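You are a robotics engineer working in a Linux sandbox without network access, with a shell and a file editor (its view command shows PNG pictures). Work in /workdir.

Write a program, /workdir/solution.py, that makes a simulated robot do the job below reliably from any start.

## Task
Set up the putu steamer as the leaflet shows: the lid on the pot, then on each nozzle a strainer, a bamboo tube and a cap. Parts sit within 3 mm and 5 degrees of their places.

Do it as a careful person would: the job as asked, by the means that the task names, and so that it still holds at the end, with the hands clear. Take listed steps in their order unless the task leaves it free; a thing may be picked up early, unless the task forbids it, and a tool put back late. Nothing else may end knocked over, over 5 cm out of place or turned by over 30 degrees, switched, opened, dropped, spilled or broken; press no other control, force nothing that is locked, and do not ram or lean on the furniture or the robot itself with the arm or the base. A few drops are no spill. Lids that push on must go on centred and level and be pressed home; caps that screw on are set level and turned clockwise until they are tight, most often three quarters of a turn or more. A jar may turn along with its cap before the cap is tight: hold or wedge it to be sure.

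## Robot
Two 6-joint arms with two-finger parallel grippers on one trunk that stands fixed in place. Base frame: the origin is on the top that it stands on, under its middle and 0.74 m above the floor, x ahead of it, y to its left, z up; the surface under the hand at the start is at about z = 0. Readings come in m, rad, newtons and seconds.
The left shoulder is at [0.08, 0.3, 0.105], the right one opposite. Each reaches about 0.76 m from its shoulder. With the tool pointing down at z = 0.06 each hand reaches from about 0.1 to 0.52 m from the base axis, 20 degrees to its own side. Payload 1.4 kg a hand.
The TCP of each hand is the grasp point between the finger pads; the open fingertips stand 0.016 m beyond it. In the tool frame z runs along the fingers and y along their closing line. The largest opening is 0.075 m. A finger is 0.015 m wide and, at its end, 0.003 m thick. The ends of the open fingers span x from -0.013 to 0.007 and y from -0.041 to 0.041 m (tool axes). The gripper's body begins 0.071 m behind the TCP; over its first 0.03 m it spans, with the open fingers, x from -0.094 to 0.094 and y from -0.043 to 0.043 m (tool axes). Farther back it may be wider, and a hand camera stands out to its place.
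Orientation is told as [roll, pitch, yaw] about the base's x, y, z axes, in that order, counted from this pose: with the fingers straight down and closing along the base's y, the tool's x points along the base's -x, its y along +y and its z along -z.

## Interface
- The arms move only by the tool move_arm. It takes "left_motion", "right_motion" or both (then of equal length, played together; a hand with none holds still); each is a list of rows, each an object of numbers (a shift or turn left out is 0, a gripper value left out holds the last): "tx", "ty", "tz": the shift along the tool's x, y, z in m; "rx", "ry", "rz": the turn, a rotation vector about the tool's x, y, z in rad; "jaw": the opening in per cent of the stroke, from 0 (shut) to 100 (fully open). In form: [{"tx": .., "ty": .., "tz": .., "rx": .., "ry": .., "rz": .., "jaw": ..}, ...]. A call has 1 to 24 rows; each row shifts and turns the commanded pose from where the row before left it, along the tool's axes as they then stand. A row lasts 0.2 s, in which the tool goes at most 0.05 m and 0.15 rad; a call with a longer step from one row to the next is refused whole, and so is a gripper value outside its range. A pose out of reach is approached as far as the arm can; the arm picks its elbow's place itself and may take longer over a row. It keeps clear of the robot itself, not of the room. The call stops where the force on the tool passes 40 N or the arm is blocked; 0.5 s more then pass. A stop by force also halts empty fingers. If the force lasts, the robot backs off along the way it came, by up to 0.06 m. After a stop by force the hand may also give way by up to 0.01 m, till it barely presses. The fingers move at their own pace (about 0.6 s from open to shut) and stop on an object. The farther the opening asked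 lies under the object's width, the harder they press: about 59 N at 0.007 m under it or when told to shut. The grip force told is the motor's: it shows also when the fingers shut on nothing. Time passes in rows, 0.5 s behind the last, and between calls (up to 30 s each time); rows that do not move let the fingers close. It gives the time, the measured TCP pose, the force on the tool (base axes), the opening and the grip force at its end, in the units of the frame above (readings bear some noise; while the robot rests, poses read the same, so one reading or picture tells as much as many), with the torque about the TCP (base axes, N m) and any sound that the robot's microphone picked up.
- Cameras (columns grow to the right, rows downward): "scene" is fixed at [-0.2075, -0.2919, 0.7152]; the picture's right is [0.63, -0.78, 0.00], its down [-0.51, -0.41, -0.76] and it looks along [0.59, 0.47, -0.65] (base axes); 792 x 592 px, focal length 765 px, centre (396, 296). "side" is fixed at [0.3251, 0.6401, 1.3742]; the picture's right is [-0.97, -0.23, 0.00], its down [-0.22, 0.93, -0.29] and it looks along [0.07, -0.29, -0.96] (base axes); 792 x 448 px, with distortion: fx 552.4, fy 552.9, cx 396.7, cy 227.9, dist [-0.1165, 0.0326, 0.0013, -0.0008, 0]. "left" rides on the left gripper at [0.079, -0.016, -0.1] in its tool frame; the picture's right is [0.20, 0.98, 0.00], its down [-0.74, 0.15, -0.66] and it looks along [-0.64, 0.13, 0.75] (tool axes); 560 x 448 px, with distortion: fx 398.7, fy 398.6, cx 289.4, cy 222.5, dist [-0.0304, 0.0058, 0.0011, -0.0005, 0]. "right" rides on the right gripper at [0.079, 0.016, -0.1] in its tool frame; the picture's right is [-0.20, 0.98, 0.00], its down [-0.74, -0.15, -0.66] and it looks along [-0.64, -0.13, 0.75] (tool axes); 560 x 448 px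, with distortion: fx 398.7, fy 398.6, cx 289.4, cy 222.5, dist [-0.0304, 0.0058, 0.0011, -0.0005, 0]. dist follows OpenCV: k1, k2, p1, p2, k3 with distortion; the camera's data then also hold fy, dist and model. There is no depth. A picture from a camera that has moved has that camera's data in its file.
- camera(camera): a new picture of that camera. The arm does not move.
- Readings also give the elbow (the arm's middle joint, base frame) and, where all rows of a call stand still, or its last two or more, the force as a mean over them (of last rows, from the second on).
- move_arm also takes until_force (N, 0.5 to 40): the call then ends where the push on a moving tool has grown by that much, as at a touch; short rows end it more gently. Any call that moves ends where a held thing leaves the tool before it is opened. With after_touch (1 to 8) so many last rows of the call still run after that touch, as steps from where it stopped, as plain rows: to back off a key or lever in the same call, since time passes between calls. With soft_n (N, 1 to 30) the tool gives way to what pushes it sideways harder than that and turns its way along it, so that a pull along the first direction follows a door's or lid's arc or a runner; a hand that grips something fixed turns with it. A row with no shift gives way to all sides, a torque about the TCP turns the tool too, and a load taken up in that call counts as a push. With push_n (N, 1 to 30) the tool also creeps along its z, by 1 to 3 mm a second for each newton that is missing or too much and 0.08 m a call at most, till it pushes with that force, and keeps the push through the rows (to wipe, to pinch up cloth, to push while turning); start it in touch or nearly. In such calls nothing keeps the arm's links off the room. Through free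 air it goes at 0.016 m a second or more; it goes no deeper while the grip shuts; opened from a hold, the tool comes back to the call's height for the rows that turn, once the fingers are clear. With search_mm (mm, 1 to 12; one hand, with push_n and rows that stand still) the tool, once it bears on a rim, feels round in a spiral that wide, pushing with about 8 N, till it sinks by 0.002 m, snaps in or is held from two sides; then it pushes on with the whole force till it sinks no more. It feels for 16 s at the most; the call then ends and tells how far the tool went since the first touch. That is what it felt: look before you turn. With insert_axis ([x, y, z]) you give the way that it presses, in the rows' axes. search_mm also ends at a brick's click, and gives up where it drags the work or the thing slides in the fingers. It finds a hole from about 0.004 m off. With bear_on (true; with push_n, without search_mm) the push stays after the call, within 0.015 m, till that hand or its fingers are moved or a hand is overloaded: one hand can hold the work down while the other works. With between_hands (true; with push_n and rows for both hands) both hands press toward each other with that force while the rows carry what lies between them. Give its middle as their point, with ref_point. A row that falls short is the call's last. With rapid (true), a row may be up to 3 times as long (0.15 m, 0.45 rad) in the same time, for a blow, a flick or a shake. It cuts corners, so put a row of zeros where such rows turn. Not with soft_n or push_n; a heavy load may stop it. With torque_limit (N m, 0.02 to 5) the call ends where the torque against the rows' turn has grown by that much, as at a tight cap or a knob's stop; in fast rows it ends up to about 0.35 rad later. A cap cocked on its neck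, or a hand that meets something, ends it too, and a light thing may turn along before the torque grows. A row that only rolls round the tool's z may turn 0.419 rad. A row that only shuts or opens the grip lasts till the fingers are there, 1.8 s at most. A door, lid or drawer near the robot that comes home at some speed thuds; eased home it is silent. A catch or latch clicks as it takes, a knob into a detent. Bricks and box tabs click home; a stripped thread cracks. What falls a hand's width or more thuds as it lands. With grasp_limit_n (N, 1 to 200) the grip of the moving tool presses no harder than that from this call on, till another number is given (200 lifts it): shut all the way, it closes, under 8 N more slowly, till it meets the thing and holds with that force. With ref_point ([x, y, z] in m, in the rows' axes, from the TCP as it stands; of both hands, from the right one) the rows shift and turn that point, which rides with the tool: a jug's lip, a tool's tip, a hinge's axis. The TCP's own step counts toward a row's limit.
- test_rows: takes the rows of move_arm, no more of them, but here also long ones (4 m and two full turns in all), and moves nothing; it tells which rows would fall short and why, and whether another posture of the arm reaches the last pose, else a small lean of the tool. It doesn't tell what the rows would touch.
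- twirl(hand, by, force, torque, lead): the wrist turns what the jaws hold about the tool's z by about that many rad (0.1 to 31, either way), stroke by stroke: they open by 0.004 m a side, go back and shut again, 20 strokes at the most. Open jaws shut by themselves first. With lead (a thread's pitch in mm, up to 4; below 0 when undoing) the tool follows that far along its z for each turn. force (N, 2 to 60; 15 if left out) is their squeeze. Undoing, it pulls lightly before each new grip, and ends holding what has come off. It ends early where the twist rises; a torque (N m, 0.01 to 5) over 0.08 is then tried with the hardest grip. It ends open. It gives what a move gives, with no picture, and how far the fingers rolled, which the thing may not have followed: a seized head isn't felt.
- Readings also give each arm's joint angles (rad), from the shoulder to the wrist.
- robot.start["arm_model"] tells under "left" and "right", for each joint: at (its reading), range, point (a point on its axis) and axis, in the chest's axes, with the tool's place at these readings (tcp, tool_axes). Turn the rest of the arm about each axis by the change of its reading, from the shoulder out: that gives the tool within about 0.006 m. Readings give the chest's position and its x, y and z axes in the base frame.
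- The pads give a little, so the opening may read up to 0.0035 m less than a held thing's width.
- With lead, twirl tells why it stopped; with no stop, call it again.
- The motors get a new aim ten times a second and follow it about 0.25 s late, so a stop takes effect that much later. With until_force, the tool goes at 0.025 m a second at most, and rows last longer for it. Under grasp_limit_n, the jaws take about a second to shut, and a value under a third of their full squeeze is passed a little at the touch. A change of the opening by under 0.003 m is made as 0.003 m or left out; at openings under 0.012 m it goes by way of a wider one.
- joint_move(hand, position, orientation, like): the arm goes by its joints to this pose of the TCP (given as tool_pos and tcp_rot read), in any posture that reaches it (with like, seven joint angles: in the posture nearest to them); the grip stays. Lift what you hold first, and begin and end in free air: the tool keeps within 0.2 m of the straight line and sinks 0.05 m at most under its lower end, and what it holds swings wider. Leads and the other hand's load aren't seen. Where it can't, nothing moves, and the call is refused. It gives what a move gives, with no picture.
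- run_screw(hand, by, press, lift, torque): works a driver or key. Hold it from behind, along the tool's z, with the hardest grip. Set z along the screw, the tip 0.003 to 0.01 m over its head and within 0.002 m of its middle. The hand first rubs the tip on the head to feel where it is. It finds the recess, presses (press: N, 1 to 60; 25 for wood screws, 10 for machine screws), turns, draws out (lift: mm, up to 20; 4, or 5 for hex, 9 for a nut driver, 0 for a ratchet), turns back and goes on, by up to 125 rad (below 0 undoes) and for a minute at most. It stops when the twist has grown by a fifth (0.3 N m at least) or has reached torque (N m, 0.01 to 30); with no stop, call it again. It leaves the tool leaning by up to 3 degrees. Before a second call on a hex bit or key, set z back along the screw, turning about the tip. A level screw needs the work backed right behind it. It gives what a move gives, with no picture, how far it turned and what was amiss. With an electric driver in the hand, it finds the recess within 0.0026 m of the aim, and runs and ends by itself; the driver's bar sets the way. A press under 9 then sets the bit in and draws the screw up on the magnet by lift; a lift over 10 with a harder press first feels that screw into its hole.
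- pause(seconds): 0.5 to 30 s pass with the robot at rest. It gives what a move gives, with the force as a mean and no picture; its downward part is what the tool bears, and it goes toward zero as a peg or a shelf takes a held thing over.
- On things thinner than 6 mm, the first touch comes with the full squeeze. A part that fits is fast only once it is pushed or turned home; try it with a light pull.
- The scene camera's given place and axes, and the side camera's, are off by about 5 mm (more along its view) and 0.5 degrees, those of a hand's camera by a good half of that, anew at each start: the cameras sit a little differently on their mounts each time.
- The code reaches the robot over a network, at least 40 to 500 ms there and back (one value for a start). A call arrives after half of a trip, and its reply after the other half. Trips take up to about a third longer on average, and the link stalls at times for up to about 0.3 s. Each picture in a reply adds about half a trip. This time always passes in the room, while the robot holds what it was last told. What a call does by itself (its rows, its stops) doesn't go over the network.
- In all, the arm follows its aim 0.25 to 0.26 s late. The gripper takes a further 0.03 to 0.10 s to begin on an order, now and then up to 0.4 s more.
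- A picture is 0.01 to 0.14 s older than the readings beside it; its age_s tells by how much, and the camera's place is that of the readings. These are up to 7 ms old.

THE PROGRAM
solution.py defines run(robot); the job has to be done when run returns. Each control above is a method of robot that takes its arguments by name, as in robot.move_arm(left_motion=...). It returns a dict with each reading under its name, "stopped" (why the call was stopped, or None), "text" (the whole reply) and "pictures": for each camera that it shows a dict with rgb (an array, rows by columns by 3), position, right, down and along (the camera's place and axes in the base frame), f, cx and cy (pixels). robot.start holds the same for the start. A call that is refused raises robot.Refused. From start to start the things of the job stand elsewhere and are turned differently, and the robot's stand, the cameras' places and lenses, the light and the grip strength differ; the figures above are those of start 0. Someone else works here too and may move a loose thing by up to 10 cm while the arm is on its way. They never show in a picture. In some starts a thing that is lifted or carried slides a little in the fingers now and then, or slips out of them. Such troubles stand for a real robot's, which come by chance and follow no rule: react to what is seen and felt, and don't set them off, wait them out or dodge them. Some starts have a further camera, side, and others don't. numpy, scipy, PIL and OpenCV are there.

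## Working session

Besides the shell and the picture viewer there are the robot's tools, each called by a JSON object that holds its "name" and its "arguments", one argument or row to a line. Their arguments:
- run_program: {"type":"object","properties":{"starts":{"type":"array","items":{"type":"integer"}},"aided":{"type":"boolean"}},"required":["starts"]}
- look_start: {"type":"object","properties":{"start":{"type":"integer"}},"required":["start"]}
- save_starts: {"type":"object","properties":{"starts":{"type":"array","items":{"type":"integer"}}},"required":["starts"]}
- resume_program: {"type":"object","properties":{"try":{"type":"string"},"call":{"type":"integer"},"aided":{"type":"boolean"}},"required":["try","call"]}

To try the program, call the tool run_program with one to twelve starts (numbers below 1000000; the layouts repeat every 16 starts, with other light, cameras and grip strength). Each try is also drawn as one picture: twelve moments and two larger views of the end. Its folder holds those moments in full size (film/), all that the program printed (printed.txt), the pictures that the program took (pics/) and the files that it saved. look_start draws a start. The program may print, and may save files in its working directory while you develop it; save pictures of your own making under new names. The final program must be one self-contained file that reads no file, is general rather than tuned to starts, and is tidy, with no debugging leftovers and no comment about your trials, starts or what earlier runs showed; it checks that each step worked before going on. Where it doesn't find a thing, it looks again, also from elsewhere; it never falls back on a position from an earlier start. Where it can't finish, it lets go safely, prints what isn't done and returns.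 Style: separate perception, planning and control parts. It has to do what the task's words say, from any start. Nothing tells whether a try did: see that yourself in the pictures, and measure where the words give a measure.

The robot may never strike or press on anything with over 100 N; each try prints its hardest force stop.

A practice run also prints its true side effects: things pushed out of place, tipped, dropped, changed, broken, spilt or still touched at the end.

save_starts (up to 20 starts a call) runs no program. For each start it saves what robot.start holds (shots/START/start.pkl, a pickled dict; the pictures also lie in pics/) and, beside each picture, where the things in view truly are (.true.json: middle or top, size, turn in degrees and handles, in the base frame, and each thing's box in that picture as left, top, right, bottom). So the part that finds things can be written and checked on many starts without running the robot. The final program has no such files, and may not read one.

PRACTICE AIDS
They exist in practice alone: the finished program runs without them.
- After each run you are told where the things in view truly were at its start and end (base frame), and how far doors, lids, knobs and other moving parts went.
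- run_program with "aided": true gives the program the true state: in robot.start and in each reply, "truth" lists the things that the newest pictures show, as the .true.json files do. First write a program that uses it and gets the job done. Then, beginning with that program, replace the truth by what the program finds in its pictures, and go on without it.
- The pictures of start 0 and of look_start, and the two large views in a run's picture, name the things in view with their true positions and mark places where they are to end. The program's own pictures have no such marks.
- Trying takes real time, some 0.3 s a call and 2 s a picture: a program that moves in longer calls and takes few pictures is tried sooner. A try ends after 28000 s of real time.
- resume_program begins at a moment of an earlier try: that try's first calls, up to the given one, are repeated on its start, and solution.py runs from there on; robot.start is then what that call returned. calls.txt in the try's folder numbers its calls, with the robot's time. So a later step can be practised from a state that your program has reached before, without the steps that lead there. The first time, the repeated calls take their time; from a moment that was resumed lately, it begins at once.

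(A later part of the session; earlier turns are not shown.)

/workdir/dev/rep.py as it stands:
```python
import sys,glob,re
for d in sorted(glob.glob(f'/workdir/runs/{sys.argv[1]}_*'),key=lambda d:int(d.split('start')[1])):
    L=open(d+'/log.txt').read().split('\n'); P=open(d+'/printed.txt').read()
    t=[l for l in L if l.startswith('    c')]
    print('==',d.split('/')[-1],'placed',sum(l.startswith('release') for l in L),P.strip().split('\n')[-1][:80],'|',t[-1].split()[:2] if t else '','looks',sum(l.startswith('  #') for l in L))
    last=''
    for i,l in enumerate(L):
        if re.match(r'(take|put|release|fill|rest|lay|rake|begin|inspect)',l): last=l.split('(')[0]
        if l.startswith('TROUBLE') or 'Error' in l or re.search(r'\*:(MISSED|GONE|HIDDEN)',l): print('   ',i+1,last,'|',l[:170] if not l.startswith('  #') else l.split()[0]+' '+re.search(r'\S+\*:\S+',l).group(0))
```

```bash
cd /workdir/dev; cat src/i_hand2.py src/j_job.py
```

```text
class Handler:
    """Takes, seats and sets down things with one hand, and checks each of these steps."""

    def __init__(self, hand, sight):
        self.hand, self.arm, self.planner = hand, hand.arm, hand.planner
        self.sight, self.world = sight, sight.world
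        self.taken_from = None

    def look(self):
        return self.sight.look(self.arm.side)

    def check(self, thing):
        """Looks with the hand's camera; a thing has to be where it was, unless it is hidden. Tells which it is."""
        verdict = self.look().get(thing)
        if verdict == "missed" and not thing.carrier:
            self.sight.doubt(thing)
        if verdict not in ("seen", "hidden") or thing not in self.world.things:
            raise Trouble(f"the {thing.part.name} isn't where it was")
        return verdict == "seen"

    def glance(self, thing):
        """Looks how a thing lies in the fingers, where it may have slid."""
        thing.loosen(1, 0.5, 1, 1)
        self.look()

    def watch(self, thing):
        """Makes sure how a thing lies in the fingers, and where it is to go."""
        thing.loosen(1, 0.5, 1, 1)
        seen = self.check(thing)
        if thing.part is LID or not seen or any(lid.misses for lid in self.world.of(LID)):
            self.sight.look_round()

    @contextlib.contextmanager
    def trying_at(self, place):
        """Notes it if the hand fails at a place."""
        try:
            yield
        except Trouble:
            self.planner.failures.append(place)
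            raise

    def carry_out(self, plan):
        thing, seating = plan.thing, isinstance(plan.target, Seat)
        with self.trying_at(thing.position):
            if plan.grip is None:
                self.rake(thing)
                return
            self.take(thing, plan.grip)
            (self.watch if seating else self.glance)(thing)
        with self.trying_at(plan.target.place):
            (self.put if seating else self.lay)(thing, plan.target)

    def rest(self):
        self.hand.travel(REST)
        self.arm.parked = self.arm.joints

    def take(self, thing, grip):
        """Takes a thing and lifts it clear."""
        hand, arm, part, handle = self.hand, self.arm, thing.part, thing.handle
        hand.travel(arm.solve(backed_off(thing.frame() @ grip, handle)), wide_opening(handle))
        if not self.check(thing):
            self.sight.look_round()
        if thing not in self.world.things or self.planner.pickings(thing, grip[None])[0] < 0:
            raise Trouble(f"the planned grip on the {part.name} doesn't fit any more")
        hand.settle(backed_off(thing.frame() @ grip, handle), 3 * MM)
        hand.move(hand.straight(raised(thing.frame() @ grip, 3 * MM)), 0.3, until_force=12)
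        self.check(thing)
        if hand.settle(thing.frame() @ grip, 1.2 * MM) > 6 * MM:
            raise Trouble(f"the fingers don't get round the {part.name}")
        hand.handle, self.taken_from = handle, thing.position * [1, 1, 0]
        hand.set_opening(0, grasp_limit_n=200 if part is LID else 30)
        if not hand.grips():
            thing.misses += 1
            raise Trouble(f"the fingers haven't closed on the {part.name}")
        lifted = hand.straight(raised(arm.tool(), (45 if thing.position[2] > 0.05 else 25) * MM))
        thing.put(thing.frame(), spreads(1, 1, 1.5, 0.7), arm)
        arm.load = part.mass
        hand.move([arm.joints, *lifted], 0.25)

    def bring(self, thing, target, headroom=15 * MM):
        """Carries the thing in the hand over a target. Returns how the tool's pose there follows from a height."""
        planned = thing.local()
        worth = self.planner.placings(thing, self.hand.handle, target, inverse(planned), target.headings)[1]
        if worth.max() < 0:
            raise Trouble(f"the {thing.part.name} can't be put down there as it lies in the fingers")

        def above(height):
            if angle_between(planned[:3, 2], thing.local()[:3, 2]) > 8 * DEG:
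                raise Trouble(f"the {thing.part.name} has tipped in the fingers")
            return raised(target.tools(thing.part, inverse(thing.local()), target.headings[worth.argmax()]), height)

        self.hand.travel(self.arm.solve(above(target.depth + headroom)))
        return above

    def put(self, thing, seat):
        """Seats the thing in the hand, lets go and checks the result."""
        hand, arm, part = self.hand, self.arm, thing.part

        def check_seat():
            for other in seat.near:
                if other not in self.world.things or other.misses > 2:
                    raise Trouble(f"the {other.part.name} isn't where it was")

        def miss():
            self.watch(thing)
            check_seat()
            return seat.miss(thing)

        check_seat()
        above = self.bring(thing, seat, (20 if part is LID else 15) * MM)
        miss()
        # A heavy part drifts outwards as its weight comes off the soft arm.
        aim = 2.7 * MM * part.mass * unit((arm.model.origin - thing.position) * [1, 1, 0])
        for reach in MM * np.array([4, 6, 8, 10] if part is LID else [3, 4, 5]):
            for _ in range(4):
                hand.settle(shifted(above(seat.depth + 4 * MM), aim))
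                aside, _, lean = miss()
                if np.linalg.norm(aside - aim) < 1.2 * MM and lean < 1.2 * DEG:
                    break
            hand.move(hand.straight(shifted(above(-3 * MM), aim)), 0.12)
            aside, height, _ = miss()
            if height > 2.3 * MM:
                hand.wiggle(shifted(above(-3 * MM), -np.clip(1.5 * aside, -reach, reach)), reach)
                self.world.jolt(0.5)
                height = miss()[1]
            if height <= 2.3 * MM:
                self.release(thing, seat)
                return
            aim = np.clip(aim - 0.5 * aside, -2 * MM, 2 * MM)
            hand.move(hand.straight(raised(arm.tool(), 10 * MM)), 0.2)
        raise Trouble(f"the {part.name} doesn't go into its seat")

    def let_go(self):
        """Opens the fingers, after the arm has stopped bearing what they hold."""
        heavy, self.arm.load = self.arm.load > 0.2, 0.0
        if heavy:
            self.hand.play([self.arm.joints], 0.2)
        self.hand.set_opening(narrow_opening(self.hand.handle))

    def back_off(self):
        self.hand.move(self.hand.straight(backed_off(self.arm.tool(), self.hand.handle)), 0.3)

    def release(self, thing, seat):
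        """Lets go of a thing on its seat, backs off and checks how it sits."""
        self.let_go()
        seat.expect(thing)
        self.back_off()
        self.check(thing)
        if not seat.bears(thing):
            raise Trouble(f"the {thing.part.name} doesn't sit right")
        seat.accept(thing)

    def lay(self, thing, spot):
        """Puts the thing in the hand on the table, and looks how it has come to rest."""
        hand = self.hand
        above = self.bring(thing, spot)
        self.glance(thing)
        hand.settle(above(5 * MM), 2 * MM)
        hand.move(hand.straight(above(-2 * MM)), 0.12)
        self.let_go()
        if thing.part is STRAINER and abs(lean_of(thing.frame()) - STRAINER.falls[0]) < 10 * DEG:
            # It stays on its edge, and a new sighting from above wouldn't tell its faces apart.
            thing.put(thing.frame(), spreads(4, 4, 3, 2))
        else:
            self.sight.lose(thing)
        self.back_off()
        self.look()
        self.sight.look_round()

    def rake(self, thing):
        """Moves a thing that no grip reaches a little way, with the tips of the shut fingers."""
        hand = self.hand
        for _ in range(2):
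            way = self.planner.raking(thing)
            if way is None:
                raise Trouble(f"the {thing.part.name} can't be reached")
            hand.travel(self.arm.solve(way[0]), 0.0)
            self.check(thing)
        press = (8 + 20 * thing.part.mass) * MM
        hand.settle(way[0], 1.5 * MM)
        hand.move(hand.straight(raised(way[1], -press)), 0.15)
        hand.move(hand.straight(raised(way[2], -press)), 0.12)
        self.sight.lose(thing)
        hand.move(hand.straight(way[3]), 0.3)
        self.sight.look_round()

    def set_down(self, thing):
        """Puts the thing in the hand back on the table, near to where it was, and upright if it can be."""
        if not self.world.of(POT):
            # The pot may now stand anywhere, so it is looked for before the hand comes down.
            with contextlib.suppress(Trouble):
                self.bring(thing, Spot(self.taken_from, 0.0), CRUISE)
            self.sight.look_round()
        places = [self.taken_from, *self.planner.free_places(thing, self.taken_from)[:90:2]]
        leans = [0.0, lean_of(thing.frame()), *DEG * np.arange(10, 100, 10)]
        for least, lean, place in itertools.product((1.2, 0), leans, places):
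            spot = Spot(place, lean)
            if self.planner.placings(thing, self.hand.handle, spot, inverse(thing.local()), HEADINGS)[1].max() > least:
                self.lay(thing, spot)
                return
        raise Trouble(f"there is no place to set the {thing.part.name} down")

    def recover(self):
        """Brings the hand back to free air, empty."""
        hand, arm = self.hand, self.arm
        thing = self.world.held(arm)

        def holding():
            return thing and thing is self.world.held(arm) and hand.grips()

        self.world.jolt(2)
        for _ in range(3):
            if holding():
                hand.venture(raised(arm.tool(), (30 if thing.position[2] > 0.05 else 15) * MM), 0.2)
                self.look()
            if holding():
                with contextlib.suppress(Trouble):
                    self.set_down(thing)
                    return
        if holding():
            hand.venture(raised(arm.tool(), -thing.position[2]), 0.2, until_force=5)
        if thing and thing is self.world.held(arm):
            self.sight.lose_fallen(thing)
            with contextlib.suppress(Trouble):
                self.let_go()
            self.suspect_seats(thing)
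        for other in self.world.things:
            if other.carrier and not other.seat:
                other.put(other.frame(), spreads(3, 3, 3, 3))
        if arm.tool()[2, 3] < 0.21:
            hand.venture(backed_off(arm.tool(), TUBE.handle), 0.3)
        self.look()
        self.sight.look_round()

    def suspect_seats(self, fallen):
        """A thing that fell close to a free seat may have landed there."""
        part, seats = next_step(self.world)
        for seat in seats:
            if part is fallen.part and flat_distance(seat.place, fallen.position) < part.radius + 20 * MM:
                frame = standing(seat.place + [0, 0, 3 * MM], yaw_of(fallen.frame()))
                spread = spreads(6, 0.01 if part.round else 10, 5, 5)
                self.world.things.append(Thing(part, self.world.belief, frame, spread))


# ======================================================================================================
# The job
# ======================================================================================================

STEP_LIMIT = 45
SETBACK_LIMIT = 10  # setbacks in a row after which the job is given up
DISCORD_LIMIT = 4
CALIBRATING_VIEWS = 3


class Job:
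    """Works through the leaflet's steps, going by what is seen to be in place."""

    def __init__(self, robot):
        self.start = robot.start
        self.world = World(robot.start)
        self.sight = Sight(robot, self.world)
        self.tactics = Tactics(self.world)
        self.handlers = {planner: Handler(Hand(robot, planner), self.sight) for planner in self.tactics.planners}
        self.handler = self.handlers[self.tactics.main]  # the one at work

    def do(self):
        """Does the job as far as it can be done, and leaves the hands empty and clear."""
        self.begin()
        setbacks, most = 0, 0
        for _ in range(STEP_LIMIT):
            try:
                if self.step():
                    return
            except Trouble as trouble:
                print("Setback:", trouble)
                setbacks += 1
                self.handler.recover()
            seated = sum(bool(thing.seat) for thing in self.world.things)
            if seated > most:
                setbacks, most = 0, seated
                self.tactics.forget_failures()
            if setbacks >= SETBACK_LIMIT:
                break
            self.tactics.vary(setbacks)
        with contextlib.suppress(Trouble):
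            self.handler.rest()

    def begin(self):
        """Takes in the first pictures, and draws both hands back from the work."""
        for name in [*self.world.fixed, *self.world.arms]:
            self.sight.look(name, self.start)
        for handler in self.handlers.values():
            with contextlib.suppress(Trouble):
                handler.hand.move(handler.hand.straight(handler.planner.retreat()), 0.6)
                handler.look()
                handler.rest()
                handler.look()
            handler.arm.parked = handler.arm.joints
        self.sight.look_round()

    def step(self):
        """Does the next thing that is needed. Tells whether the job is done."""
        self.survey()
        part, seats = next_step(self.world)
        if part:
            self.fill(part, seats)
            return False
        self.inspect()
        self.handler.rest()
        self.sight.look_round()
        return not next_step(self.world)[0]

    def fill(self, part, seats):
        """Puts one part on one of some seats, or else brings one a step closer to that."""
        self.sight.look_round()
        things = [thing for thing in self.world.loose(part) if thing.confirmed]
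        if not things or not seats:
            raise Trouble(f"no {part.name} is found" if seats else "the pot isn't found")
        plan = self.tactics.plan(things, seats)
        if not plan:
            self.tactics.forget_failures()
            raise Trouble(f"no {part.name} can be reached")
        if plan.planner is not self.handler.planner:
            self.handler.rest()
            self.handler = self.handlers[plan.planner]
            self.survey()
        self.handler.carry_out(plan)

    def look_from(self, posture):
        self.handler.hand.travel(posture, FULL_OPENING)
        self.handler.look()

    def survey(self):
        """Looks from place to place until all parts are found and the arm's errors are known."""
        world, sight, arm = self.world, self.sight, self.handler.arm
        interest = {}
        for _ in range(8):
            if arm.discord > DISCORD_LIMIT:
                world.start_afresh(arm)
                sight.look_round()
                raise Trouble(f"the {arm.side} camera doesn't see the things where it should")
            self.audit()
            things = [thing for thing in world.things if not world.bears(thing) or thing.part is LID]
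            unsure = [not thing.confirmed or thing.misses > 0 for thing in things]
            missing = any(len(world.of(part)) < part.count for part in PARTS)
            if not any(unsure) and not missing and arm.views >= CALIBRATING_VIEWS:
                return
            tops = [carry(thing.frame(), [0, 0, thing.part.patch[1]]) for thing in things]
            weights = [(1.0 if doubt else 0.15) * interest.get(thing, 1) for thing, doubt in zip(things, unsure)]
            posture, quality = self.handler.planner.viewpoint(
                np.vstack([SEARCH_GRID, *tops]), np.r_[5 * missing * sight.promise / sight.promise.sum(), weights])
            sight.promise *= 1 - 0.7 * quality[:len(SEARCH_GRID)]
            for thing, share in zip(things, quality[len(SEARCH_GRID):]):
                interest[thing] = interest.get(thing, 1) * (1 - 0.7 * share)
            self.look_from(posture)
            arm.views += 1
            if arm.views == CALIBRATING_VIEWS:
                sight.doubt_leaflet()
            if missing:
                sight.look_round()
        sight.upset |= missing
        self.audit()

    def inspect(self):
        """Looks at the finished steamer from close by."""
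        towers = self.world.of(CAP) + self.world.of(TUBE)
        middles = np.array([carry(thing.frame(), thing.part.middle) for thing in towers])
        with contextlib.suppress(Trouble):
            self.look_from(self.handler.planner.viewpoint(middles, np.ones(len(middles)))[0])
        self.audit()

    def audit(self):
        """Counts as placed what is seen to sit in its seat, and no longer what is seen to have left it."""
        for thing in list(self.world.things):
            if thing.seat and not self.world.bears(thing):
                if thing.misses > 3 and thing.part is not LID:
                    self.sight.lose_fallen(thing)
                elif not thing.seat.bears(thing):
                    thing.seat = None
                    thing.put(thing.frame(), spreads(2, 2, 2, 2))
        part, seats = next_step(self.world)
        for seat in seats:
            for thing in [thing for thing in self.world.loose(part) if thing.confirmed and seat.bears(thing)][:1]:
                seat.expect(thing)
                seat.accept(thing)


def run(robot):
    job = Job(robot)
    job.do()
    lacking = undone(job.world)
    print("Not in place: " + ", ".join(lacking) + "." if lacking else "The steamer is set up.")
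```

```bash
cd /workdir/dev; timeout 550 python t9.py 1 9 2>&1 | tail -40
```

```text
1 RAKEllid[ 0.729 -0.06 ] tilt54 lee0.50 rlidt55 lstrt30 lstrt35>[0.48 0.03] lstrt15 RAKElstr[0.758 0.181] tilt54 lee0.32 lstrt50>[0.58 0.19] lstrt25 ltubt25 ltubt25 ltubt25 lcapt30 lcapt30 lcapt25 23.4s
9 llidt35 lstrt10 lstrt15 lstrt40>[0.35 0.42] lstrt15 ltubt25 ltubt30 ltubt25 lcapt30 lcapt30 lcapt30 18.5s
```

{"name": "run_program", "arguments": {
  "starts": [129,145,120,121,122,123,124,125,126,127]
}}

```text
start 129: the program ran to its end; ended at 824 s after 449 calls; force stops 0; side effects: none; picture: runs/024_start129/film.png
truly, at the start (base frame, m): putu pot middle [0.4, 0.193, 0.038], turned -8.0 degrees; nozzle lid middle [0.729, -0.06, 0.019], turned 170.0 degrees; brass strainer middle [0.453, -0.147, 0.007], turned 133.0 degrees; bamboo tube middle [0.155, -0.041, 0.04], turned -170.0 degrees; wooden cap middle [0.192, 0.042, 0.015], turned -8.0 degrees; brass strainer middle [0.593, 0.167, 0.007], turned 57.0 degrees; bamboo tube middle [0.252, -0.049, 0.04], turned -72.0 degrees; wooden cap middle [0.202, 0.2, 0.015], turned -86.0 degrees; brass strainer middle [0.758, 0.181, 0.007], turned 173.0 degrees; bamboo tube middle [0.391, -0.014, 0.04], turned -118.0 degrees; wooden cap middle [0.073, 0.09, 0.015], turned -134.0 degrees; steamer leaflet middle [0.473, -0.346, 0.133], turned -170.0 degrees
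truly, at the end (base frame, m): putu pot middle [0.4, 0.193, 0.038], turned -8.0 degrees; nozzle lid middle [0.398, 0.193, 0.086], turned -151.0 degrees; bamboo tube middle [0.431, 0.246, 0.118], turned -112.0 degrees; wooden cap middle [0.427, 0.138, 0.165], turned 27.0 degrees; bamboo tube middle [0.427, 0.138, 0.118], turned -38.0 degrees; wooden cap middle [0.336, 0.195, 0.165], turned -29.0 degrees; bamboo tube middle [0.336, 0.194, 0.118], turned -97.0 degrees; wooden cap middle [0.432, 0.247, 0.165], turned -95.0 degrees; steamer leaflet middle [0.473, -0.346, 0.133], turned -170.0 degrees
Setback: the strainer isn't where it was
The steamer is set up.

start 145: the program ran to its end; ended at 935 s after 575 calls; force stops 0; side effects: none; picture: runs/024_start145/film.png
truly, at the start (base frame, m): putu pot middle [0.4, 0.193, 0.038], turned -8.0 degrees; nozzle lid middle [0.729, -0.06, 0.019], turned 170.0 degrees; brass strainer middle [0.453, -0.147, 0.007], turned 133.0 degrees; bamboo tube middle [0.155, -0.041, 0.04], turned -170.0 degrees; wooden cap middle [0.192, 0.042, 0.015], turned -8.0 degrees; brass strainer middle [0.593, 0.167, 0.007], turned 57.0 degrees; bamboo tube middle [0.252, -0.049, 0.04], turned -72.0 degrees; wooden cap middle [0.202, 0.2, 0.015], turned -86.0 degrees; brass strainer middle [0.758, 0.181, 0.007], turned 173.0 degrees; bamboo tube middle [0.391, -0.014, 0.04], turned -118.0 degrees; wooden cap middle [0.073, 0.09, 0.015], turned -134.0 degrees; steamer leaflet middle [0.473, -0.346, 0.133], turned -170.0 degrees
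truly, at the end (base frame, m): putu pot middle [0.401, 0.194, 0.038], turned -8.0 degrees; nozzle lid middle [0.399, 0.194, 0.086], turned -151.0 degrees; bamboo tube middle [0.431, 0.247, 0.118], turned -112.0 degrees; wooden cap middle [0.43, 0.14, 0.165], turned 26.0 degrees; bamboo tube middle [0.43, 0.14, 0.118], turned -37.0 degrees; wooden cap middle [0.339, 0.195, 0.165], turned -27.0 degrees; bamboo tube middle [0.338, 0.196, 0.118], turned -95.0 degrees; wooden cap middle [0.432, 0.247, 0.165], turned -26.0 degrees; steamer leaflet middle [0.473, -0.346, 0.133], turned -170.0 degrees
Setback: the planned grip on the lid doesn't fit any more
Setback: the strainer can't be put down there as it lies in the fingers
The steamer is set up.

start 120: the program ran to its end; ended at 518 s after 286 calls; force stops 0; side effects: none; picture: runs/024_start120/film.png
truly, at the start (base frame, m): putu pot middle [0.389, 0.238, 0.038], turned 46.0 degrees; nozzle lid middle [0.646, 0.315, 0.019], turned -128.0 degrees; brass strainer middle [0.265, 0.098, 0.007], turned 18.0 degrees; bamboo tube middle [0.179, 0.024, 0.04], turned 54.0 degrees; wooden cap middle [0.257, -0.025, 0.015], turned 170.0 degrees; brass strainer middle [0.424, 0.442, 0.007], turned -101.0 degrees; bamboo tube middle [0.534, 0.146, 0.04], turned 22.0 degrees; wooden cap middle [0.411, -0.058, 0.015], turned -26.0 degrees; brass strainer middle [0.47, 0.372, 0.007], turned -148.0 degrees; bamboo tube middle [0.063, 0.085, 0.04], turned -127.0 degrees; wooden cap middle [0.43, 0.051, 0.015], turned 170.0 degrees; steamer leaflet middle [0.683, -0.032, 0.133], turned -135.0 degrees
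truly, at the end (base frame, m): putu pot middle [0.389, 0.238, 0.038], turned 46.0 degrees; nozzle lid middle [0.39, 0.238, 0.086], turned -126.0 degrees; bamboo tube middle [0.397, 0.3, 0.118], turned 114.0 degrees; wooden cap middle [0.398, 0.3, 0.165], turned -129.0 degrees; bamboo tube middle [0.441, 0.201, 0.118], turned 21.0 degrees; wooden cap middle [0.442, 0.201, 0.165], turned 8.0 degrees; bamboo tube middle [0.333, 0.212, 0.118], turned -19.0 degrees; wooden cap middle [0.334, 0.212, 0.165], turned -166.0 degrees
The steamer is set up.

start 121: the program ran to its end; ended at 536 s after 302 calls; force stops 0; side effects: none; picture: runs/024_start121/film.png
truly, at the start (base frame, m): putu pot middle [0.274, 0.24, 0.038], turned -27.0 degrees; nozzle lid middle [0.662, 0.334, 0.019], turned -126.0 degrees; brass strainer middle [0.381, 0.379, 0.007], turned 23.0 degrees; bamboo tube middle [0.564, 0.177, 0.04], turned 138.0 degrees; wooden cap middle [0.46, 0.407, 0.015], turned -68.0 degrees; brass strainer middle [0.625, 0.572, 0.007], turned 115.0 degrees; bamboo tube middle [0.342, -0.029, 0.04], turned 72.0 degrees; wooden cap middle [0.197, 0.062, 0.015], turned -115.0 degrees; brass strainer middle [0.486, 0.564, 0.007], turned -80.0 degrees; bamboo tube middle [0.296, -0.091, 0.04], turned -71.0 degrees; wooden cap middle [0.162, -0.137, 0.015], turned 166.0 degrees; steamer leaflet middle [0.589, -0.117, 0.133], turned -127.0 degrees
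truly, at the end (base frame, m): putu pot middle [0.274, 0.24, 0.038], turned -27.0 degrees; nozzle lid middle [0.274, 0.238, 0.086], turned -173.0 degrees; bamboo tube middle [0.324, 0.276, 0.118], turned 138.0 degrees; wooden cap middle [0.218, 0.263, 0.165], turned -80.0 degrees; bamboo tube middle [0.281, 0.177, 0.118], turned 120.0 degrees; wooden cap middle [0.325, 0.276, 0.165], turned -67.0 degrees; bamboo tube middle [0.217, 0.263, 0.118], turned -11.0 degrees; wooden cap middle [0.282, 0.177, 0.165], turned -157.0 degrees; steamer leaflet middle [0.589, -0.117, 0.133], turned -127.0 degrees
The steamer is set up.

start 122: the program ran to its end; ended at 671 s after 377 calls; force stops 0; side effects: none; picture: runs/024_start122/film.png
truly, at the start (base frame, m): putu pot middle [0.394, 0.001, 0.038], turned 179.0 degrees; nozzle lid middle [0.664, -0.042, 0.019], turned 174.0 degrees; brass strainer middle [0.201, -0.08, 0.007], turned 50.0 degrees; bamboo tube middle [0.189, -0.174, 0.04], turned 168.0 degrees; wooden cap middle [0.327, 0.201, 0.015], turned 47.0 degrees; brass strainer middle [0.634, 0.126, 0.007], turned -12.0 degrees; bamboo tube middle [0.125, -0.003, 0.04], turned 143.0 degrees; wooden cap middle [0.417, -0.158, 0.015], turned 142.0 degrees; brass strainer middle [0.506, 0.143, 0.007], turned 107.0 degrees; bamboo tube middle [0.186, 0.172, 0.04], turned 3.0 degrees; wooden cap middle [0.219, -0.001, 0.015], turned 1.0 degrees; steamer leaflet middle [0.444, -0.347, 0.133], turned -172.0 degrees
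truly, at the end (base frame, m): putu pot middle [0.396, -0.001, 0.038], turned 179.0 degrees; nozzle lid middle [0.396, -0.001, 0.086], turned 174.0 degrees; bamboo tube middle [0.453, 0.024, 0.118], turned -156.0 degrees; wooden cap middle [0.454, 0.023, 0.165], turned 23.0 degrees; bamboo tube middle [0.389, -0.062, 0.118], turned 179.0 degrees; wooden cap middle [0.346, 0.036, 0.165], turned 95.0 degrees; bamboo tube middle [0.346, 0.036, 0.118], turned -33.0 degrees; wooden cap middle [0.39, -0.063, 0.165], turned 13.0 degrees; steamer leaflet middle [0.444, -0.347, 0.133], turned -172.0 degrees
Setback: the strainer isn't where it was
The steamer is set up.

start 123: the program ran to its end; ended at 813 s after 458 calls; force stops 0; side effects: none; picture: runs/024_start123/film.png
truly, at the start (base frame, m): putu pot middle [0.338, 0.129, 0.038], turned -135.0 degrees; nozzle lid middle [0.588, 0.252, 0.019], turned -138.0 degrees; brass strainer middle [0.138, 0.199, 0.007], turned 21.0 degrees; bamboo tube middle [0.28, 0.291, 0.04], turned -35.0 degrees; wooden cap middle [0.305, -0.153, 0.015], turned 67.0 degrees; brass strainer middle [0.3, 0.397, 0.007], turned -16.0 degrees; bamboo tube middle [0.249, -0.041, 0.04], turned 157.0 degrees; wooden cap middle [0.085, 0.114, 0.015], turned -33.0 degrees; brass strainer middle [0.473, 0.409, 0.007], turned -39.0 degrees; bamboo tube middle [0.419, -0.029, 0.04], turned -169.0 degrees; wooden cap middle [0.13, -0.102, 0.015], turned 152.0 degrees; steamer leaflet middle [0.548, -0.144, 0.133], turned -133.0 degrees
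truly, at the end (base frame, m): putu pot middle [0.338, 0.129, 0.038], turned -135.0 degrees; nozzle lid middle [0.337, 0.13, 0.086], turned -162.0 degrees; bamboo tube middle [0.277, 0.143, 0.118], turned -83.0 degrees; wooden cap middle [0.358, 0.07, 0.165], turned 91.0 degrees; bamboo tube middle [0.357, 0.071, 0.118], turned -178.0 degrees; wooden cap middle [0.278, 0.142, 0.165], turned -32.0 degrees; bamboo tube middle [0.379, 0.175, 0.118], turned -158.0 degrees; wooden cap middle [0.38, 0.175, 0.165], turned -148.0 degrees; steamer leaflet middle [0.548, -0.144, 0.133], turned -133.0 degrees
Setback: the strainer isn't where it was
Setback: stopped in row 5 (left hand): the held thing left the tool; the commanded pose is now the measured one
Setback: stopped in row 9 (left hand): the held thing left the tool; the commanded pose is now the measured one
Setback: the planned grip on the strainer doesn't fit any more
Setback: no strainer can be reached
Setback: stopped in row 7 (left hand): the held thing left the tool; the commanded pose is now the measured one
The steamer is set up.

start 124: the program ran to its end; ended at 652 s after 382 calls; force stops 0; side effects: none; picture: runs/024_start124/film.png
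truly, at the start (base frame, m): putu pot middle [0.409, 0.27, 0.038], turned -135.0 degrees; nozzle lid middle [0.627, 0.383, 0.019], turned -132.0 degrees; brass strainer middle [0.555, 0.531, 0.007], turned 145.0 degrees; bamboo tube middle [0.304, 0.115, 0.04], turned -157.0 degrees; wooden cap middle [0.198, 0.369, 0.015], turned -151.0 degrees; brass strainer middle [0.485, 0.586, 0.007], turned -90.0 degrees; bamboo tube middle [0.173, 0.239, 0.04], turned -60.0 degrees; wooden cap middle [0.225, 0.169, 0.015], turned 95.0 degrees; brass strainer middle [0.496, 0.474, 0.007], turned -48.0 degrees; bamboo tube middle [0.131, -0.087, 0.04], turned 0.0 degrees; wooden cap middle [0.181, -0.002, 0.015], turned -146.0 degrees; steamer leaflet middle [0.653, 0.029, 0.133], turned -127.0 degrees
truly, at the end (base frame, m): putu pot middle [0.409, 0.27, 0.038], turned -135.0 degrees; nozzle lid middle [0.409, 0.269, 0.086], turned -126.0 degrees; bamboo tube middle [0.416, 0.331, 0.118], turned -121.0 degrees; wooden cap middle [0.352, 0.243, 0.165], turned 101.0 degrees; bamboo tube middle [0.459, 0.232, 0.118], turned -72.0 degrees; wooden cap middle [0.416, 0.331, 0.165], turned 106.0 degrees; bamboo tube middle [0.352, 0.243, 0.118], turned 72.0 degrees; wooden cap middle [0.46, 0.232, 0.165], turned -87.0 degrees
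Setback: the strainer has tipped in the fingers
Setback: the strainer has tipped in the fingers
Setback: no strainer can be reached
The steamer is set up.

start 125: the program ran to its end; ended at 667 s after 359 calls; force stops 0; side effects: none; picture: runs/024_start125/film.png
truly, at the start (base frame, m): putu pot middle [0.387, 0.159, 0.038], turned -52.0 degrees; nozzle lid middle [0.564, 0.339, 0.019], turned -147.0 degrees; brass strainer middle [0.371, 0.372, 0.007], turned 148.0 degrees; bamboo tube middle [0.3, 0.394, 0.04], turned 114.0 degrees; wooden cap middle [0.208, 0.033, 0.015], turned 138.0 degrees; brass strainer middle [0.517, 0.583, 0.007], turned 75.0 degrees; bamboo tube middle [0.15, 0.075, 0.04], turned -42.0 degrees; wooden cap middle [0.193, 0.251, 0.015], turned 59.0 degrees; brass strainer middle [0.414, 0.466, 0.007], turned 32.0 degrees; bamboo tube middle [0.106, 0.128, 0.04], turned -21.0 degrees; wooden cap middle [0.266, -0.039, 0.015], turned 60.0 degrees; steamer leaflet middle [0.609, -0.018, 0.133], turned -144.0 degrees
truly, at the end (base frame, m): putu pot middle [0.387, 0.159, 0.038], turned -52.0 degrees; nozzle lid middle [0.386, 0.158, 0.086], turned -150.0 degrees; bamboo tube middle [0.417, 0.104, 0.118], turned 67.0 degrees; wooden cap middle [0.418, 0.104, 0.165], turned 174.0 degrees; bamboo tube middle [0.418, 0.212, 0.118], turned 5.0 degrees; wooden cap middle [0.325, 0.158, 0.165], turned -13.0 degrees; bamboo tube middle [0.325, 0.158, 0.118], turned -9.0 degrees; wooden cap middle [0.419, 0.212, 0.165], turned 109.0 degrees
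Setback: the lid isn't where it was
Setback: the planned grip on the lid doesn't fit any more
Setback: the strainer has tipped in the fingers
The steamer is set up.

start 126: the program ran to its end; ended at 496 s after 304 calls; force stops 0; side effects: none; picture: runs/024_start126/film.png
truly, at the start (base frame, m): putu pot middle [0.379, 0.192, 0.038], turned -33.0 degrees; nozzle lid middle [0.712, 0.355, 0.019], turned -131.0 degrees; brass strainer middle [0.496, 0.412, 0.007], turned 81.0 degrees; bamboo tube middle [0.176, -0.142, 0.04], turned 110.0 degrees; wooden cap middle [0.246, -0.015, 0.015], turned -14.0 degrees; brass strainer middle [0.572, 0.151, 0.007], turned -82.0 degrees; bamboo tube middle [0.389, -0.037, 0.04], turned -82.0 degrees; wooden cap middle [0.114, 0.063, 0.015], turned -71.0 degrees; brass strainer middle [0.446, 0.49, 0.007], turned 33.0 degrees; bamboo tube middle [0.505, 0.072, 0.04], turned 134.0 degrees; wooden cap middle [0.306, -0.113, 0.015], turned 176.0 degrees; steamer leaflet middle [0.588, -0.082, 0.133], turned -134.0 degrees
truly, at the end (base frame, m): putu pot middle [0.379, 0.192, 0.038], turned -33.0 degrees; nozzle lid middle [0.379, 0.191, 0.086], turned -174.0 degrees; bamboo tube middle [0.323, 0.216, 0.118], turned 158.0 degrees; wooden cap middle [0.431, 0.228, 0.165], turned 34.0 degrees; bamboo tube middle [0.43, 0.228, 0.118], turned -50.0 degrees; wooden cap middle [0.324, 0.217, 0.165], turned -35.0 degrees; bamboo tube middle [0.386, 0.13, 0.118], turned 123.0 degrees; wooden cap middle [0.387, 0.129, 0.165], turned -149.0 degrees; steamer leaflet middle [0.588, -0.082, 0.133], turned -134.0 degrees
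Setback: the lid isn't where it was
The steamer is set up.

start 127: the program ran to its end; ended at 548 s after 289 calls; force stops 0; side effects: none; picture: runs/024_start127/film.png
truly, at the start (base frame, m): putu pot middle [0.287, 0.344, 0.038], turned -141.0 degrees; nozzle lid middle [0.662, 0.433, 0.019], turned -130.0 degrees; brass strainer middle [0.33, 0.582, 0.007], turned 103.0 degrees; bamboo tube middle [0.57, 0.269, 0.04], turned 170.0 degrees; wooden cap middle [0.397, 0.49, 0.015], turned 61.0 degrees; brass strainer middle [0.474, 0.403, 0.007], turned 27.0 degrees; bamboo tube middle [0.348, 0.172, 0.04], turned -165.0 degrees; wooden cap middle [0.136, 0.04, 0.015], turned -44.0 degrees; brass strainer middle [0.425, 0.617, 0.007], turned 174.0 degrees; bamboo tube middle [0.283, -0.046, 0.04], turned -176.0 degrees; wooden cap middle [0.149, 0.189, 0.015], turned 113.0 degrees; steamer leaflet middle [0.644, 0.031, 0.133], turned -130.0 degrees
truly, at the end (base frame, m): putu pot middle [0.287, 0.344, 0.038], turned -141.0 degrees; nozzle lid middle [0.287, 0.343, 0.086], turned -162.0 degrees; bamboo tube middle [0.307, 0.284, 0.118], turned 170.0 degrees; wooden cap middle [0.308, 0.283, 0.165], turned 73.0 degrees; bamboo tube middle [0.329, 0.388, 0.118], turned -128.0 degrees; wooden cap middle [0.329, 0.388, 0.165], turned 40.0 degrees; bamboo tube middle [0.227, 0.355, 0.118], turned -92.0 degrees; wooden cap middle [0.226, 0.355, 0.165], turned 102.0 degrees
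The steamer is set up.
```

```bash
cd /workdir/dev; python rep.py 024 2>&1 | head -150; cat vl.py; cat hook.py
```

```text
== 024_start120 placed 10 The steamer is set up. | ['c284', '517s'] looks 115
== 024_start121 placed 10 The steamer is set up. | ['c300', '535s'] looks 123
== 024_start122 placed 10 The steamer is set up. | ['c375', '670s'] looks 152
    138 take strainer[0.202 -0.077 0.000]  | TROUBLE the strainer isn't where it was
== 024_start123 placed 10 The steamer is set up. | ['c456', '812s'] looks 194
    76 take strainer[0.302 0.397 0.000]  | TROUBLE the strainer isn't where it was
    99 put strainer[0.475 0.409 0.019] seat0  | TROUBLE stopped in row 5 (left hand): the held thing left the tool; the commanded pose is now the measured one
    124 put strainer[0.477 0.404 0.020] seat0  | TROUBLE stopped in row 9 (left hand): the held thing left the tool; the commanded pose is now the measured one
    173 take strainer[0.436 0.346 0.000]  | TROUBLE the planned grip on the strainer doesn't fit any more
    279 fill strainer  | TROUBLE no strainer can be reached
    353 take strainer[0.394 0.351 0.000]  | TROUBLE stopped in row 7 (left hand): the held thing left the tool; the commanded pose is now the measured one
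== 024_start124 placed 10 The steamer is set up. | ['c380', '652s'] looks 158
    170 put strainer[0.554 0.526 0.021] seat2  | TROUBLE the strainer has tipped in the fingers
    173 put strainer[0.554 0.526 0.021] seat2  | #65 str*:MISSED0.30
    226 put strainer[0.555 0.525 0.023] seat2  | TROUBLE the strainer has tipped in the fingers
    249 fill strainer  | TROUBLE no strainer can be reached
== 024_start125 placed 10 The steamer is set up. | ['c357', '666s'] looks 143
    34 take lid[0.571 0.343 0.000]  | TROUBLE the lid isn't where it was
    56 take lid[0.607 0.250 0.000]  | TROUBLE the planned grip on the lid doesn't fit any more
    167 put strainer[0.522 0.588 0.024] seat1  | TROUBLE the strainer has tipped in the fingers
== 024_start126 placed 10 The steamer is set up. | ['c302', '495s'] looks 128
    46 put lid[0.713 0.353 0.009] seatNone  | #21 lid*:MISSED0.71x69
    47 put lid[0.713 0.353 0.009] seatNone  | TROUBLE the lid isn't where it was
== 024_start127 placed 10 The steamer is set up. | ['c287', '547s'] looks 117
== 024_start129 placed 10 The steamer is set up. | ['c447', '823s'] looks 182
    278 take strainer[0.729 0.192 -0.000]  | TROUBLE the strainer isn't where it was
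    300 take strainer[0.729 0.192 0.000]  | #107 str*:MISSED0.30s10
== 024_start145 placed 10 The steamer is set up. | ['c573', '934s'] looks 238
    84 take lid[0.710 -0.041 -0.000]  | TROUBLE the planned grip on the lid doesn't fit any more
    420 take strainer[0.733 0.194 -0.000]  | #153 str*:MISSED0.58
    422 lay strainer[0.731 0.197 0.013] spot[0.58 0.13 0.00]L0  | TROUBLE the strainer can't be put down there as it lies in the fingers
# view looks: vl.py size cols run:n[:part] ...
from lib import *
def replay(run,n):
    d=loadlook(run,n); w=d['world']; pic=Picture(d['data']); arm=w.arms.get(d['name'])
    if arm: arm.note(pic.reported@inverse(arm.mount))
    return d,w,View(w,d['name'],pic,d['palettes'][d['name']])
if __name__=='__main__':
  ims=[]; size=int(sys.argv[1])
  for a in sys.argv[3:]:
    run,n,*p=a.split(':'); d,w,v=replay(run+'' if '_' in run else run,n); items=[]; txt=a+' '
    for th in sorted(w.things,key=lambda t:PARTS.index(t.part)):
        v.last=None; r=v.follow(th)
        if v.last is not None and (not p or p[0]=='all' or th.part.name.startswith(p[0])): items.append((th.part,v.last.frame)); txt+=f'{th.part.name[:3]}:{r[0]}{v.last.support:.2f} '
    if p and p[0] not in('all','none') and items: items=[min(items,key=lambda i:np.linalg.norm(i[1][:3,3]))]
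    im=overlay(v.picture,items,size,full=not p or p[0] in('all','none'),text=txt)
    ims.append(im[::-1,::-1].copy() if 0 else im)
  grid(ims,int(sys.argv[2]))


# ---------------- development hook ----------------
import pickle as _pk, io as _io, time as _tm, traceback as _tb, os as _os
_CONST={n:globals()[n] for n in ('POT','LID','STRAINER','TUBE','CAP','LEAFLET')}
class _P(_pk.Pickler):
    def persistent_id(s,o):
        if isinstance(o,type) and globals().get(o.__name__) is o and o.__module__==World.__module__: return o.__name__
        for n,v in _CONST.items():
            if o is v: return n
def _dumps(o):
    b=_io.BytesIO(); _P(b).dump(o); return b.getvalue()
_NOSIDE=False
_CORRUPT=0
_L={'f':None,'n':0,'t':0,'truth':[],'calls':0}
def _log(*a): print(*a,file=_L['f'],flush=True)
_NAME={'putu pot':POT,'nozzle lid':LID,'brass strainer':STRAINER,'bamboo tube':TUBE,'wooden cap':CAP}
def _v(x,k=1e3,n=1): return '['+' '.join(f'{a*k:.{n}f}' for a in np.ravel(x))+']'
class _R:
    def __init__(s,r):
        s.r=r; s.start=r.start; s.Refused=r.Refused
        if _NOSIDE: s.start=dict(r.start,pictures={k:v for k,v in r.start['pictures'].items() if k!='side'})
    def __getattr__(s,name):
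        def f(**k):
            _L['calls']+=1; r=getattr(s.r,name)(**k)
            if 'time_s' in r: _L['t']=r['time_s']
            if name=='camera': _L['truth']=r.get('truth',[])
            _L['reply']=r
            return r
        return f
def _err(th):
    c=carry(th.frame(),th.part.middle); T=[t for t in _L['truth'] if _NAME.get(t['name']) is th.part]
    if not T: return ''
    t=min(T,key=lambda t:np.linalg.norm(c-t['centre'])); return _v(c-t['centre'],n=0)+(f"t{t['tilt']:.0f}" if t.get('tilt') else '')
_look=Sight.look
def _look2(s,name,reply=None):
    if reply is None: reply=s.robot.camera(camera=name)
    else: _L['truth']=s.robot.start.get('truth',[])
    data=reply['pictures'][name]
    _L['n']+=1; _L['v']=[]; t0=_tm.process_time()
    open(f"looks/{_L['n']:03d}.pkl",'wb').write(_dumps(dict(name=name,data=data,world=s.world,palettes=s.palettes,truth=_L['truth'],merit=s.leaflet_merit,sight={k:v for k,v in s.__dict__.items() if k!='robot'})))
    if _L['n']==_CORRUPT:
        a=s.world.arms['left']; target=s.world.belief.mean[a.offsets]+DEG*np.array([2,-3,3,9,2,0]); s.world.belief.fade(a.offsets,0,np.full(6,.3*DEG)); s.world.belief.mean[a.offsets]=target; _log('INJECTED CORRUPTION')
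    old=list(s.world.things); r=_look(s,name,reply)
    _log(f"  #{_L['n']} {name} c{_L['calls']} {_tm.process_time()-t0:.1f}s",*[f'{a}{_err(th) if r.get(th)=="seen" else ""}' for th,a in _L['v']],*[f'NEW:{th.part.name[:3]}{_v(th.position,1,2)}{"L%.0f"%(lean_of(th.frame())/DEG) if lean_of(th.frame())>.05 else ""}{_err(th)}' for th in s.world.things if th not in old],*[f'DEL:{th.part.name[:3]}{_v(th.position,1,2)}' for th in old if th not in s.world.things])
    return r
Sight.look=_look2
_follow=View.follow
def _follow2(s,th):
    s.last=None; s.world.belief.surprise=-1; r=_follow(s,th); f=s.last
    if f is not None and (r!='hidden' or s.arm and f.count>20) or r=='gone':
        _L['v'].append((th,f"{th.part.name[:3]}{'*' if isinstance(th.carrier,Arm) else ''}:{'' if r=='seen' else r.upper()}"+(f"{f.support:.2f}"+(f"s{f.spots}" if f.spots else '')+(f"x{s.world.belief.surprise:.0f}" if s.world.belief.surprise>15 else '') if f else '')))
    return r
View.follow=_follow2
_call=Hand.call
_DROP={}
_D={'th':None,'n':0,'rng':None}
def _drop(s,control,k):
    th=s.planner.world.held(s.arm); key=s.arm.side+'_motion'
    if not th or not s.arm.load or control!='move_arm' or not _DROP.get(th.part.name) or th.fallen: return None
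    if _D['th'] is not th: _D.update(th=th,n=int(_D['rng'].integers(8,42)))
    rows=k[key]
    if _D['n']>=len(rows): _D['n']-=len(rows); return None
    i=_D['n']; rows=[dict(r) for r in rows[:i+3]]+[{}]; rows[i]['jaw']=min(100,100*(s.arm.opening+.008)/.075); _DROP[th.part.name]-=1; _D['th']=None
    _call(s,control,**{key:rows[:24]}); _call(s,control,**{key:[{'jaw':0}]}); s.told=None; _log('INJECTED DROP',th.part.name)
    return 'the held thing left the tool (test)'
def _call2(s,control,**k):
    r=_drop(s,control,k) or _call(s,control,**k); a=s.arm; rows=k.get(a.side+'_motion',[]); rp=_L['reply']
    e='' if s.told is None else _v((a.model.tool(s.order(a.joints)-s.trim)-a.model.tool(s.told-s.trim))[:3,3])
    T=a.tool(); _log(f"    c{_L['calls']} {_L['t']:.0f}s {a.side[0]} {control[0]}{len(rows)} at{_v(T[:3,3],n=1)} t{np.degrees(np.arctan2(-T[2,0],-T[2,2])):.0f} err{e} F{_v(rp[a.side+'_wrist_force'],1,0)} gap{a.opening*1e3:.1f}",r or '')
    return r
Hand.call=_call2
_miss=Seat.miss
def _miss2(s,th):
    r=_miss(s,th)
    if not th.seat and np.linalg.norm(r[0])<.03: _log(f'      miss {_v((inverse(standing(s.frame()[:3,3]))@th.frame())[:3,3])} lean {r[2]/DEG:.1f}')
    return r
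Seat.miss=_miss2
def _wrap(cls,name):
    f=getattr(cls,name)
    def g(s,*a,**k):
        _log(f"{name}",*[f'{x.part.name}{_v(x.position,1,3)}' for x in a if isinstance(x,Thing)],*[x.name for x in a if isinstance(x,Part)],*[f'seat{x.nozzle}' for x in a if isinstance(x,Seat)],*[f'spot{_v(x.place,1,2)}L{x.lean/DEG:.0f}' for x in a if isinstance(x,Spot)],f"(cpu {_tm.process_time()-_L['t0']:.0f})")
        return f(s,*a,**k)
    setattr(cls,name,g)
for _c,_ns in ((Job,'begin fill inspect'),(Handler,'rest take put release lay rake set_down recover suspect_seats'),(Tactics,'shifting_plan turning_plan')):
    for _n in _ns.split(): _wrap(_c,_n)
_bo=View.bears_out
def _bo2(s,p,fit,h): s.last=fit; return _bo(s,p,fit,h)
View.bears_out=_bo2
_init=Trouble.__init__
def _init2(s,*a): _init(s,*a); _log('TROUBLE',*a)
Trouble.__init__=_init2
_SHOVE=0
_fill=Job.fill
def _fill2(s,part,seats):
    th=next((t for t in s.world.loose(part) if t.confirmed and t.on_side and t.position[2]<.02),None)
    if th and _D.get('shove',0)<_SHOVE:
        pot=s.world.of(POT)[0].position; keep=Planner.handiness
        Planner.handiness=lambda p,t,places:-np.linalg.norm((places-pot)[...,:2],axis=-1)
        try:
            if s.handler.planner.raking(th) is not None:
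                _D['shove']=_D.get('shove',0)+1; _log('INJECTED SHOVE'); return s.handler.rake(th)
            _D['shove']=99
        finally: Planner.handiness=keep
    return _fill(s,part,seats)
Job.fill=_fill2
_run=run
def run(robot):
    _os.makedirs('looks',exist_ok=True); _L.update(f=open('log.txt','w'),n=0,calls=0,t0=_tm.process_time())
    _D['rng']=np.random.default_rng(int(robot.start['pictures']['scene']['rgb'].sum()))
    try: _run(_R(robot))
    except BaseException: _log(_tb.format_exc()); raise
```

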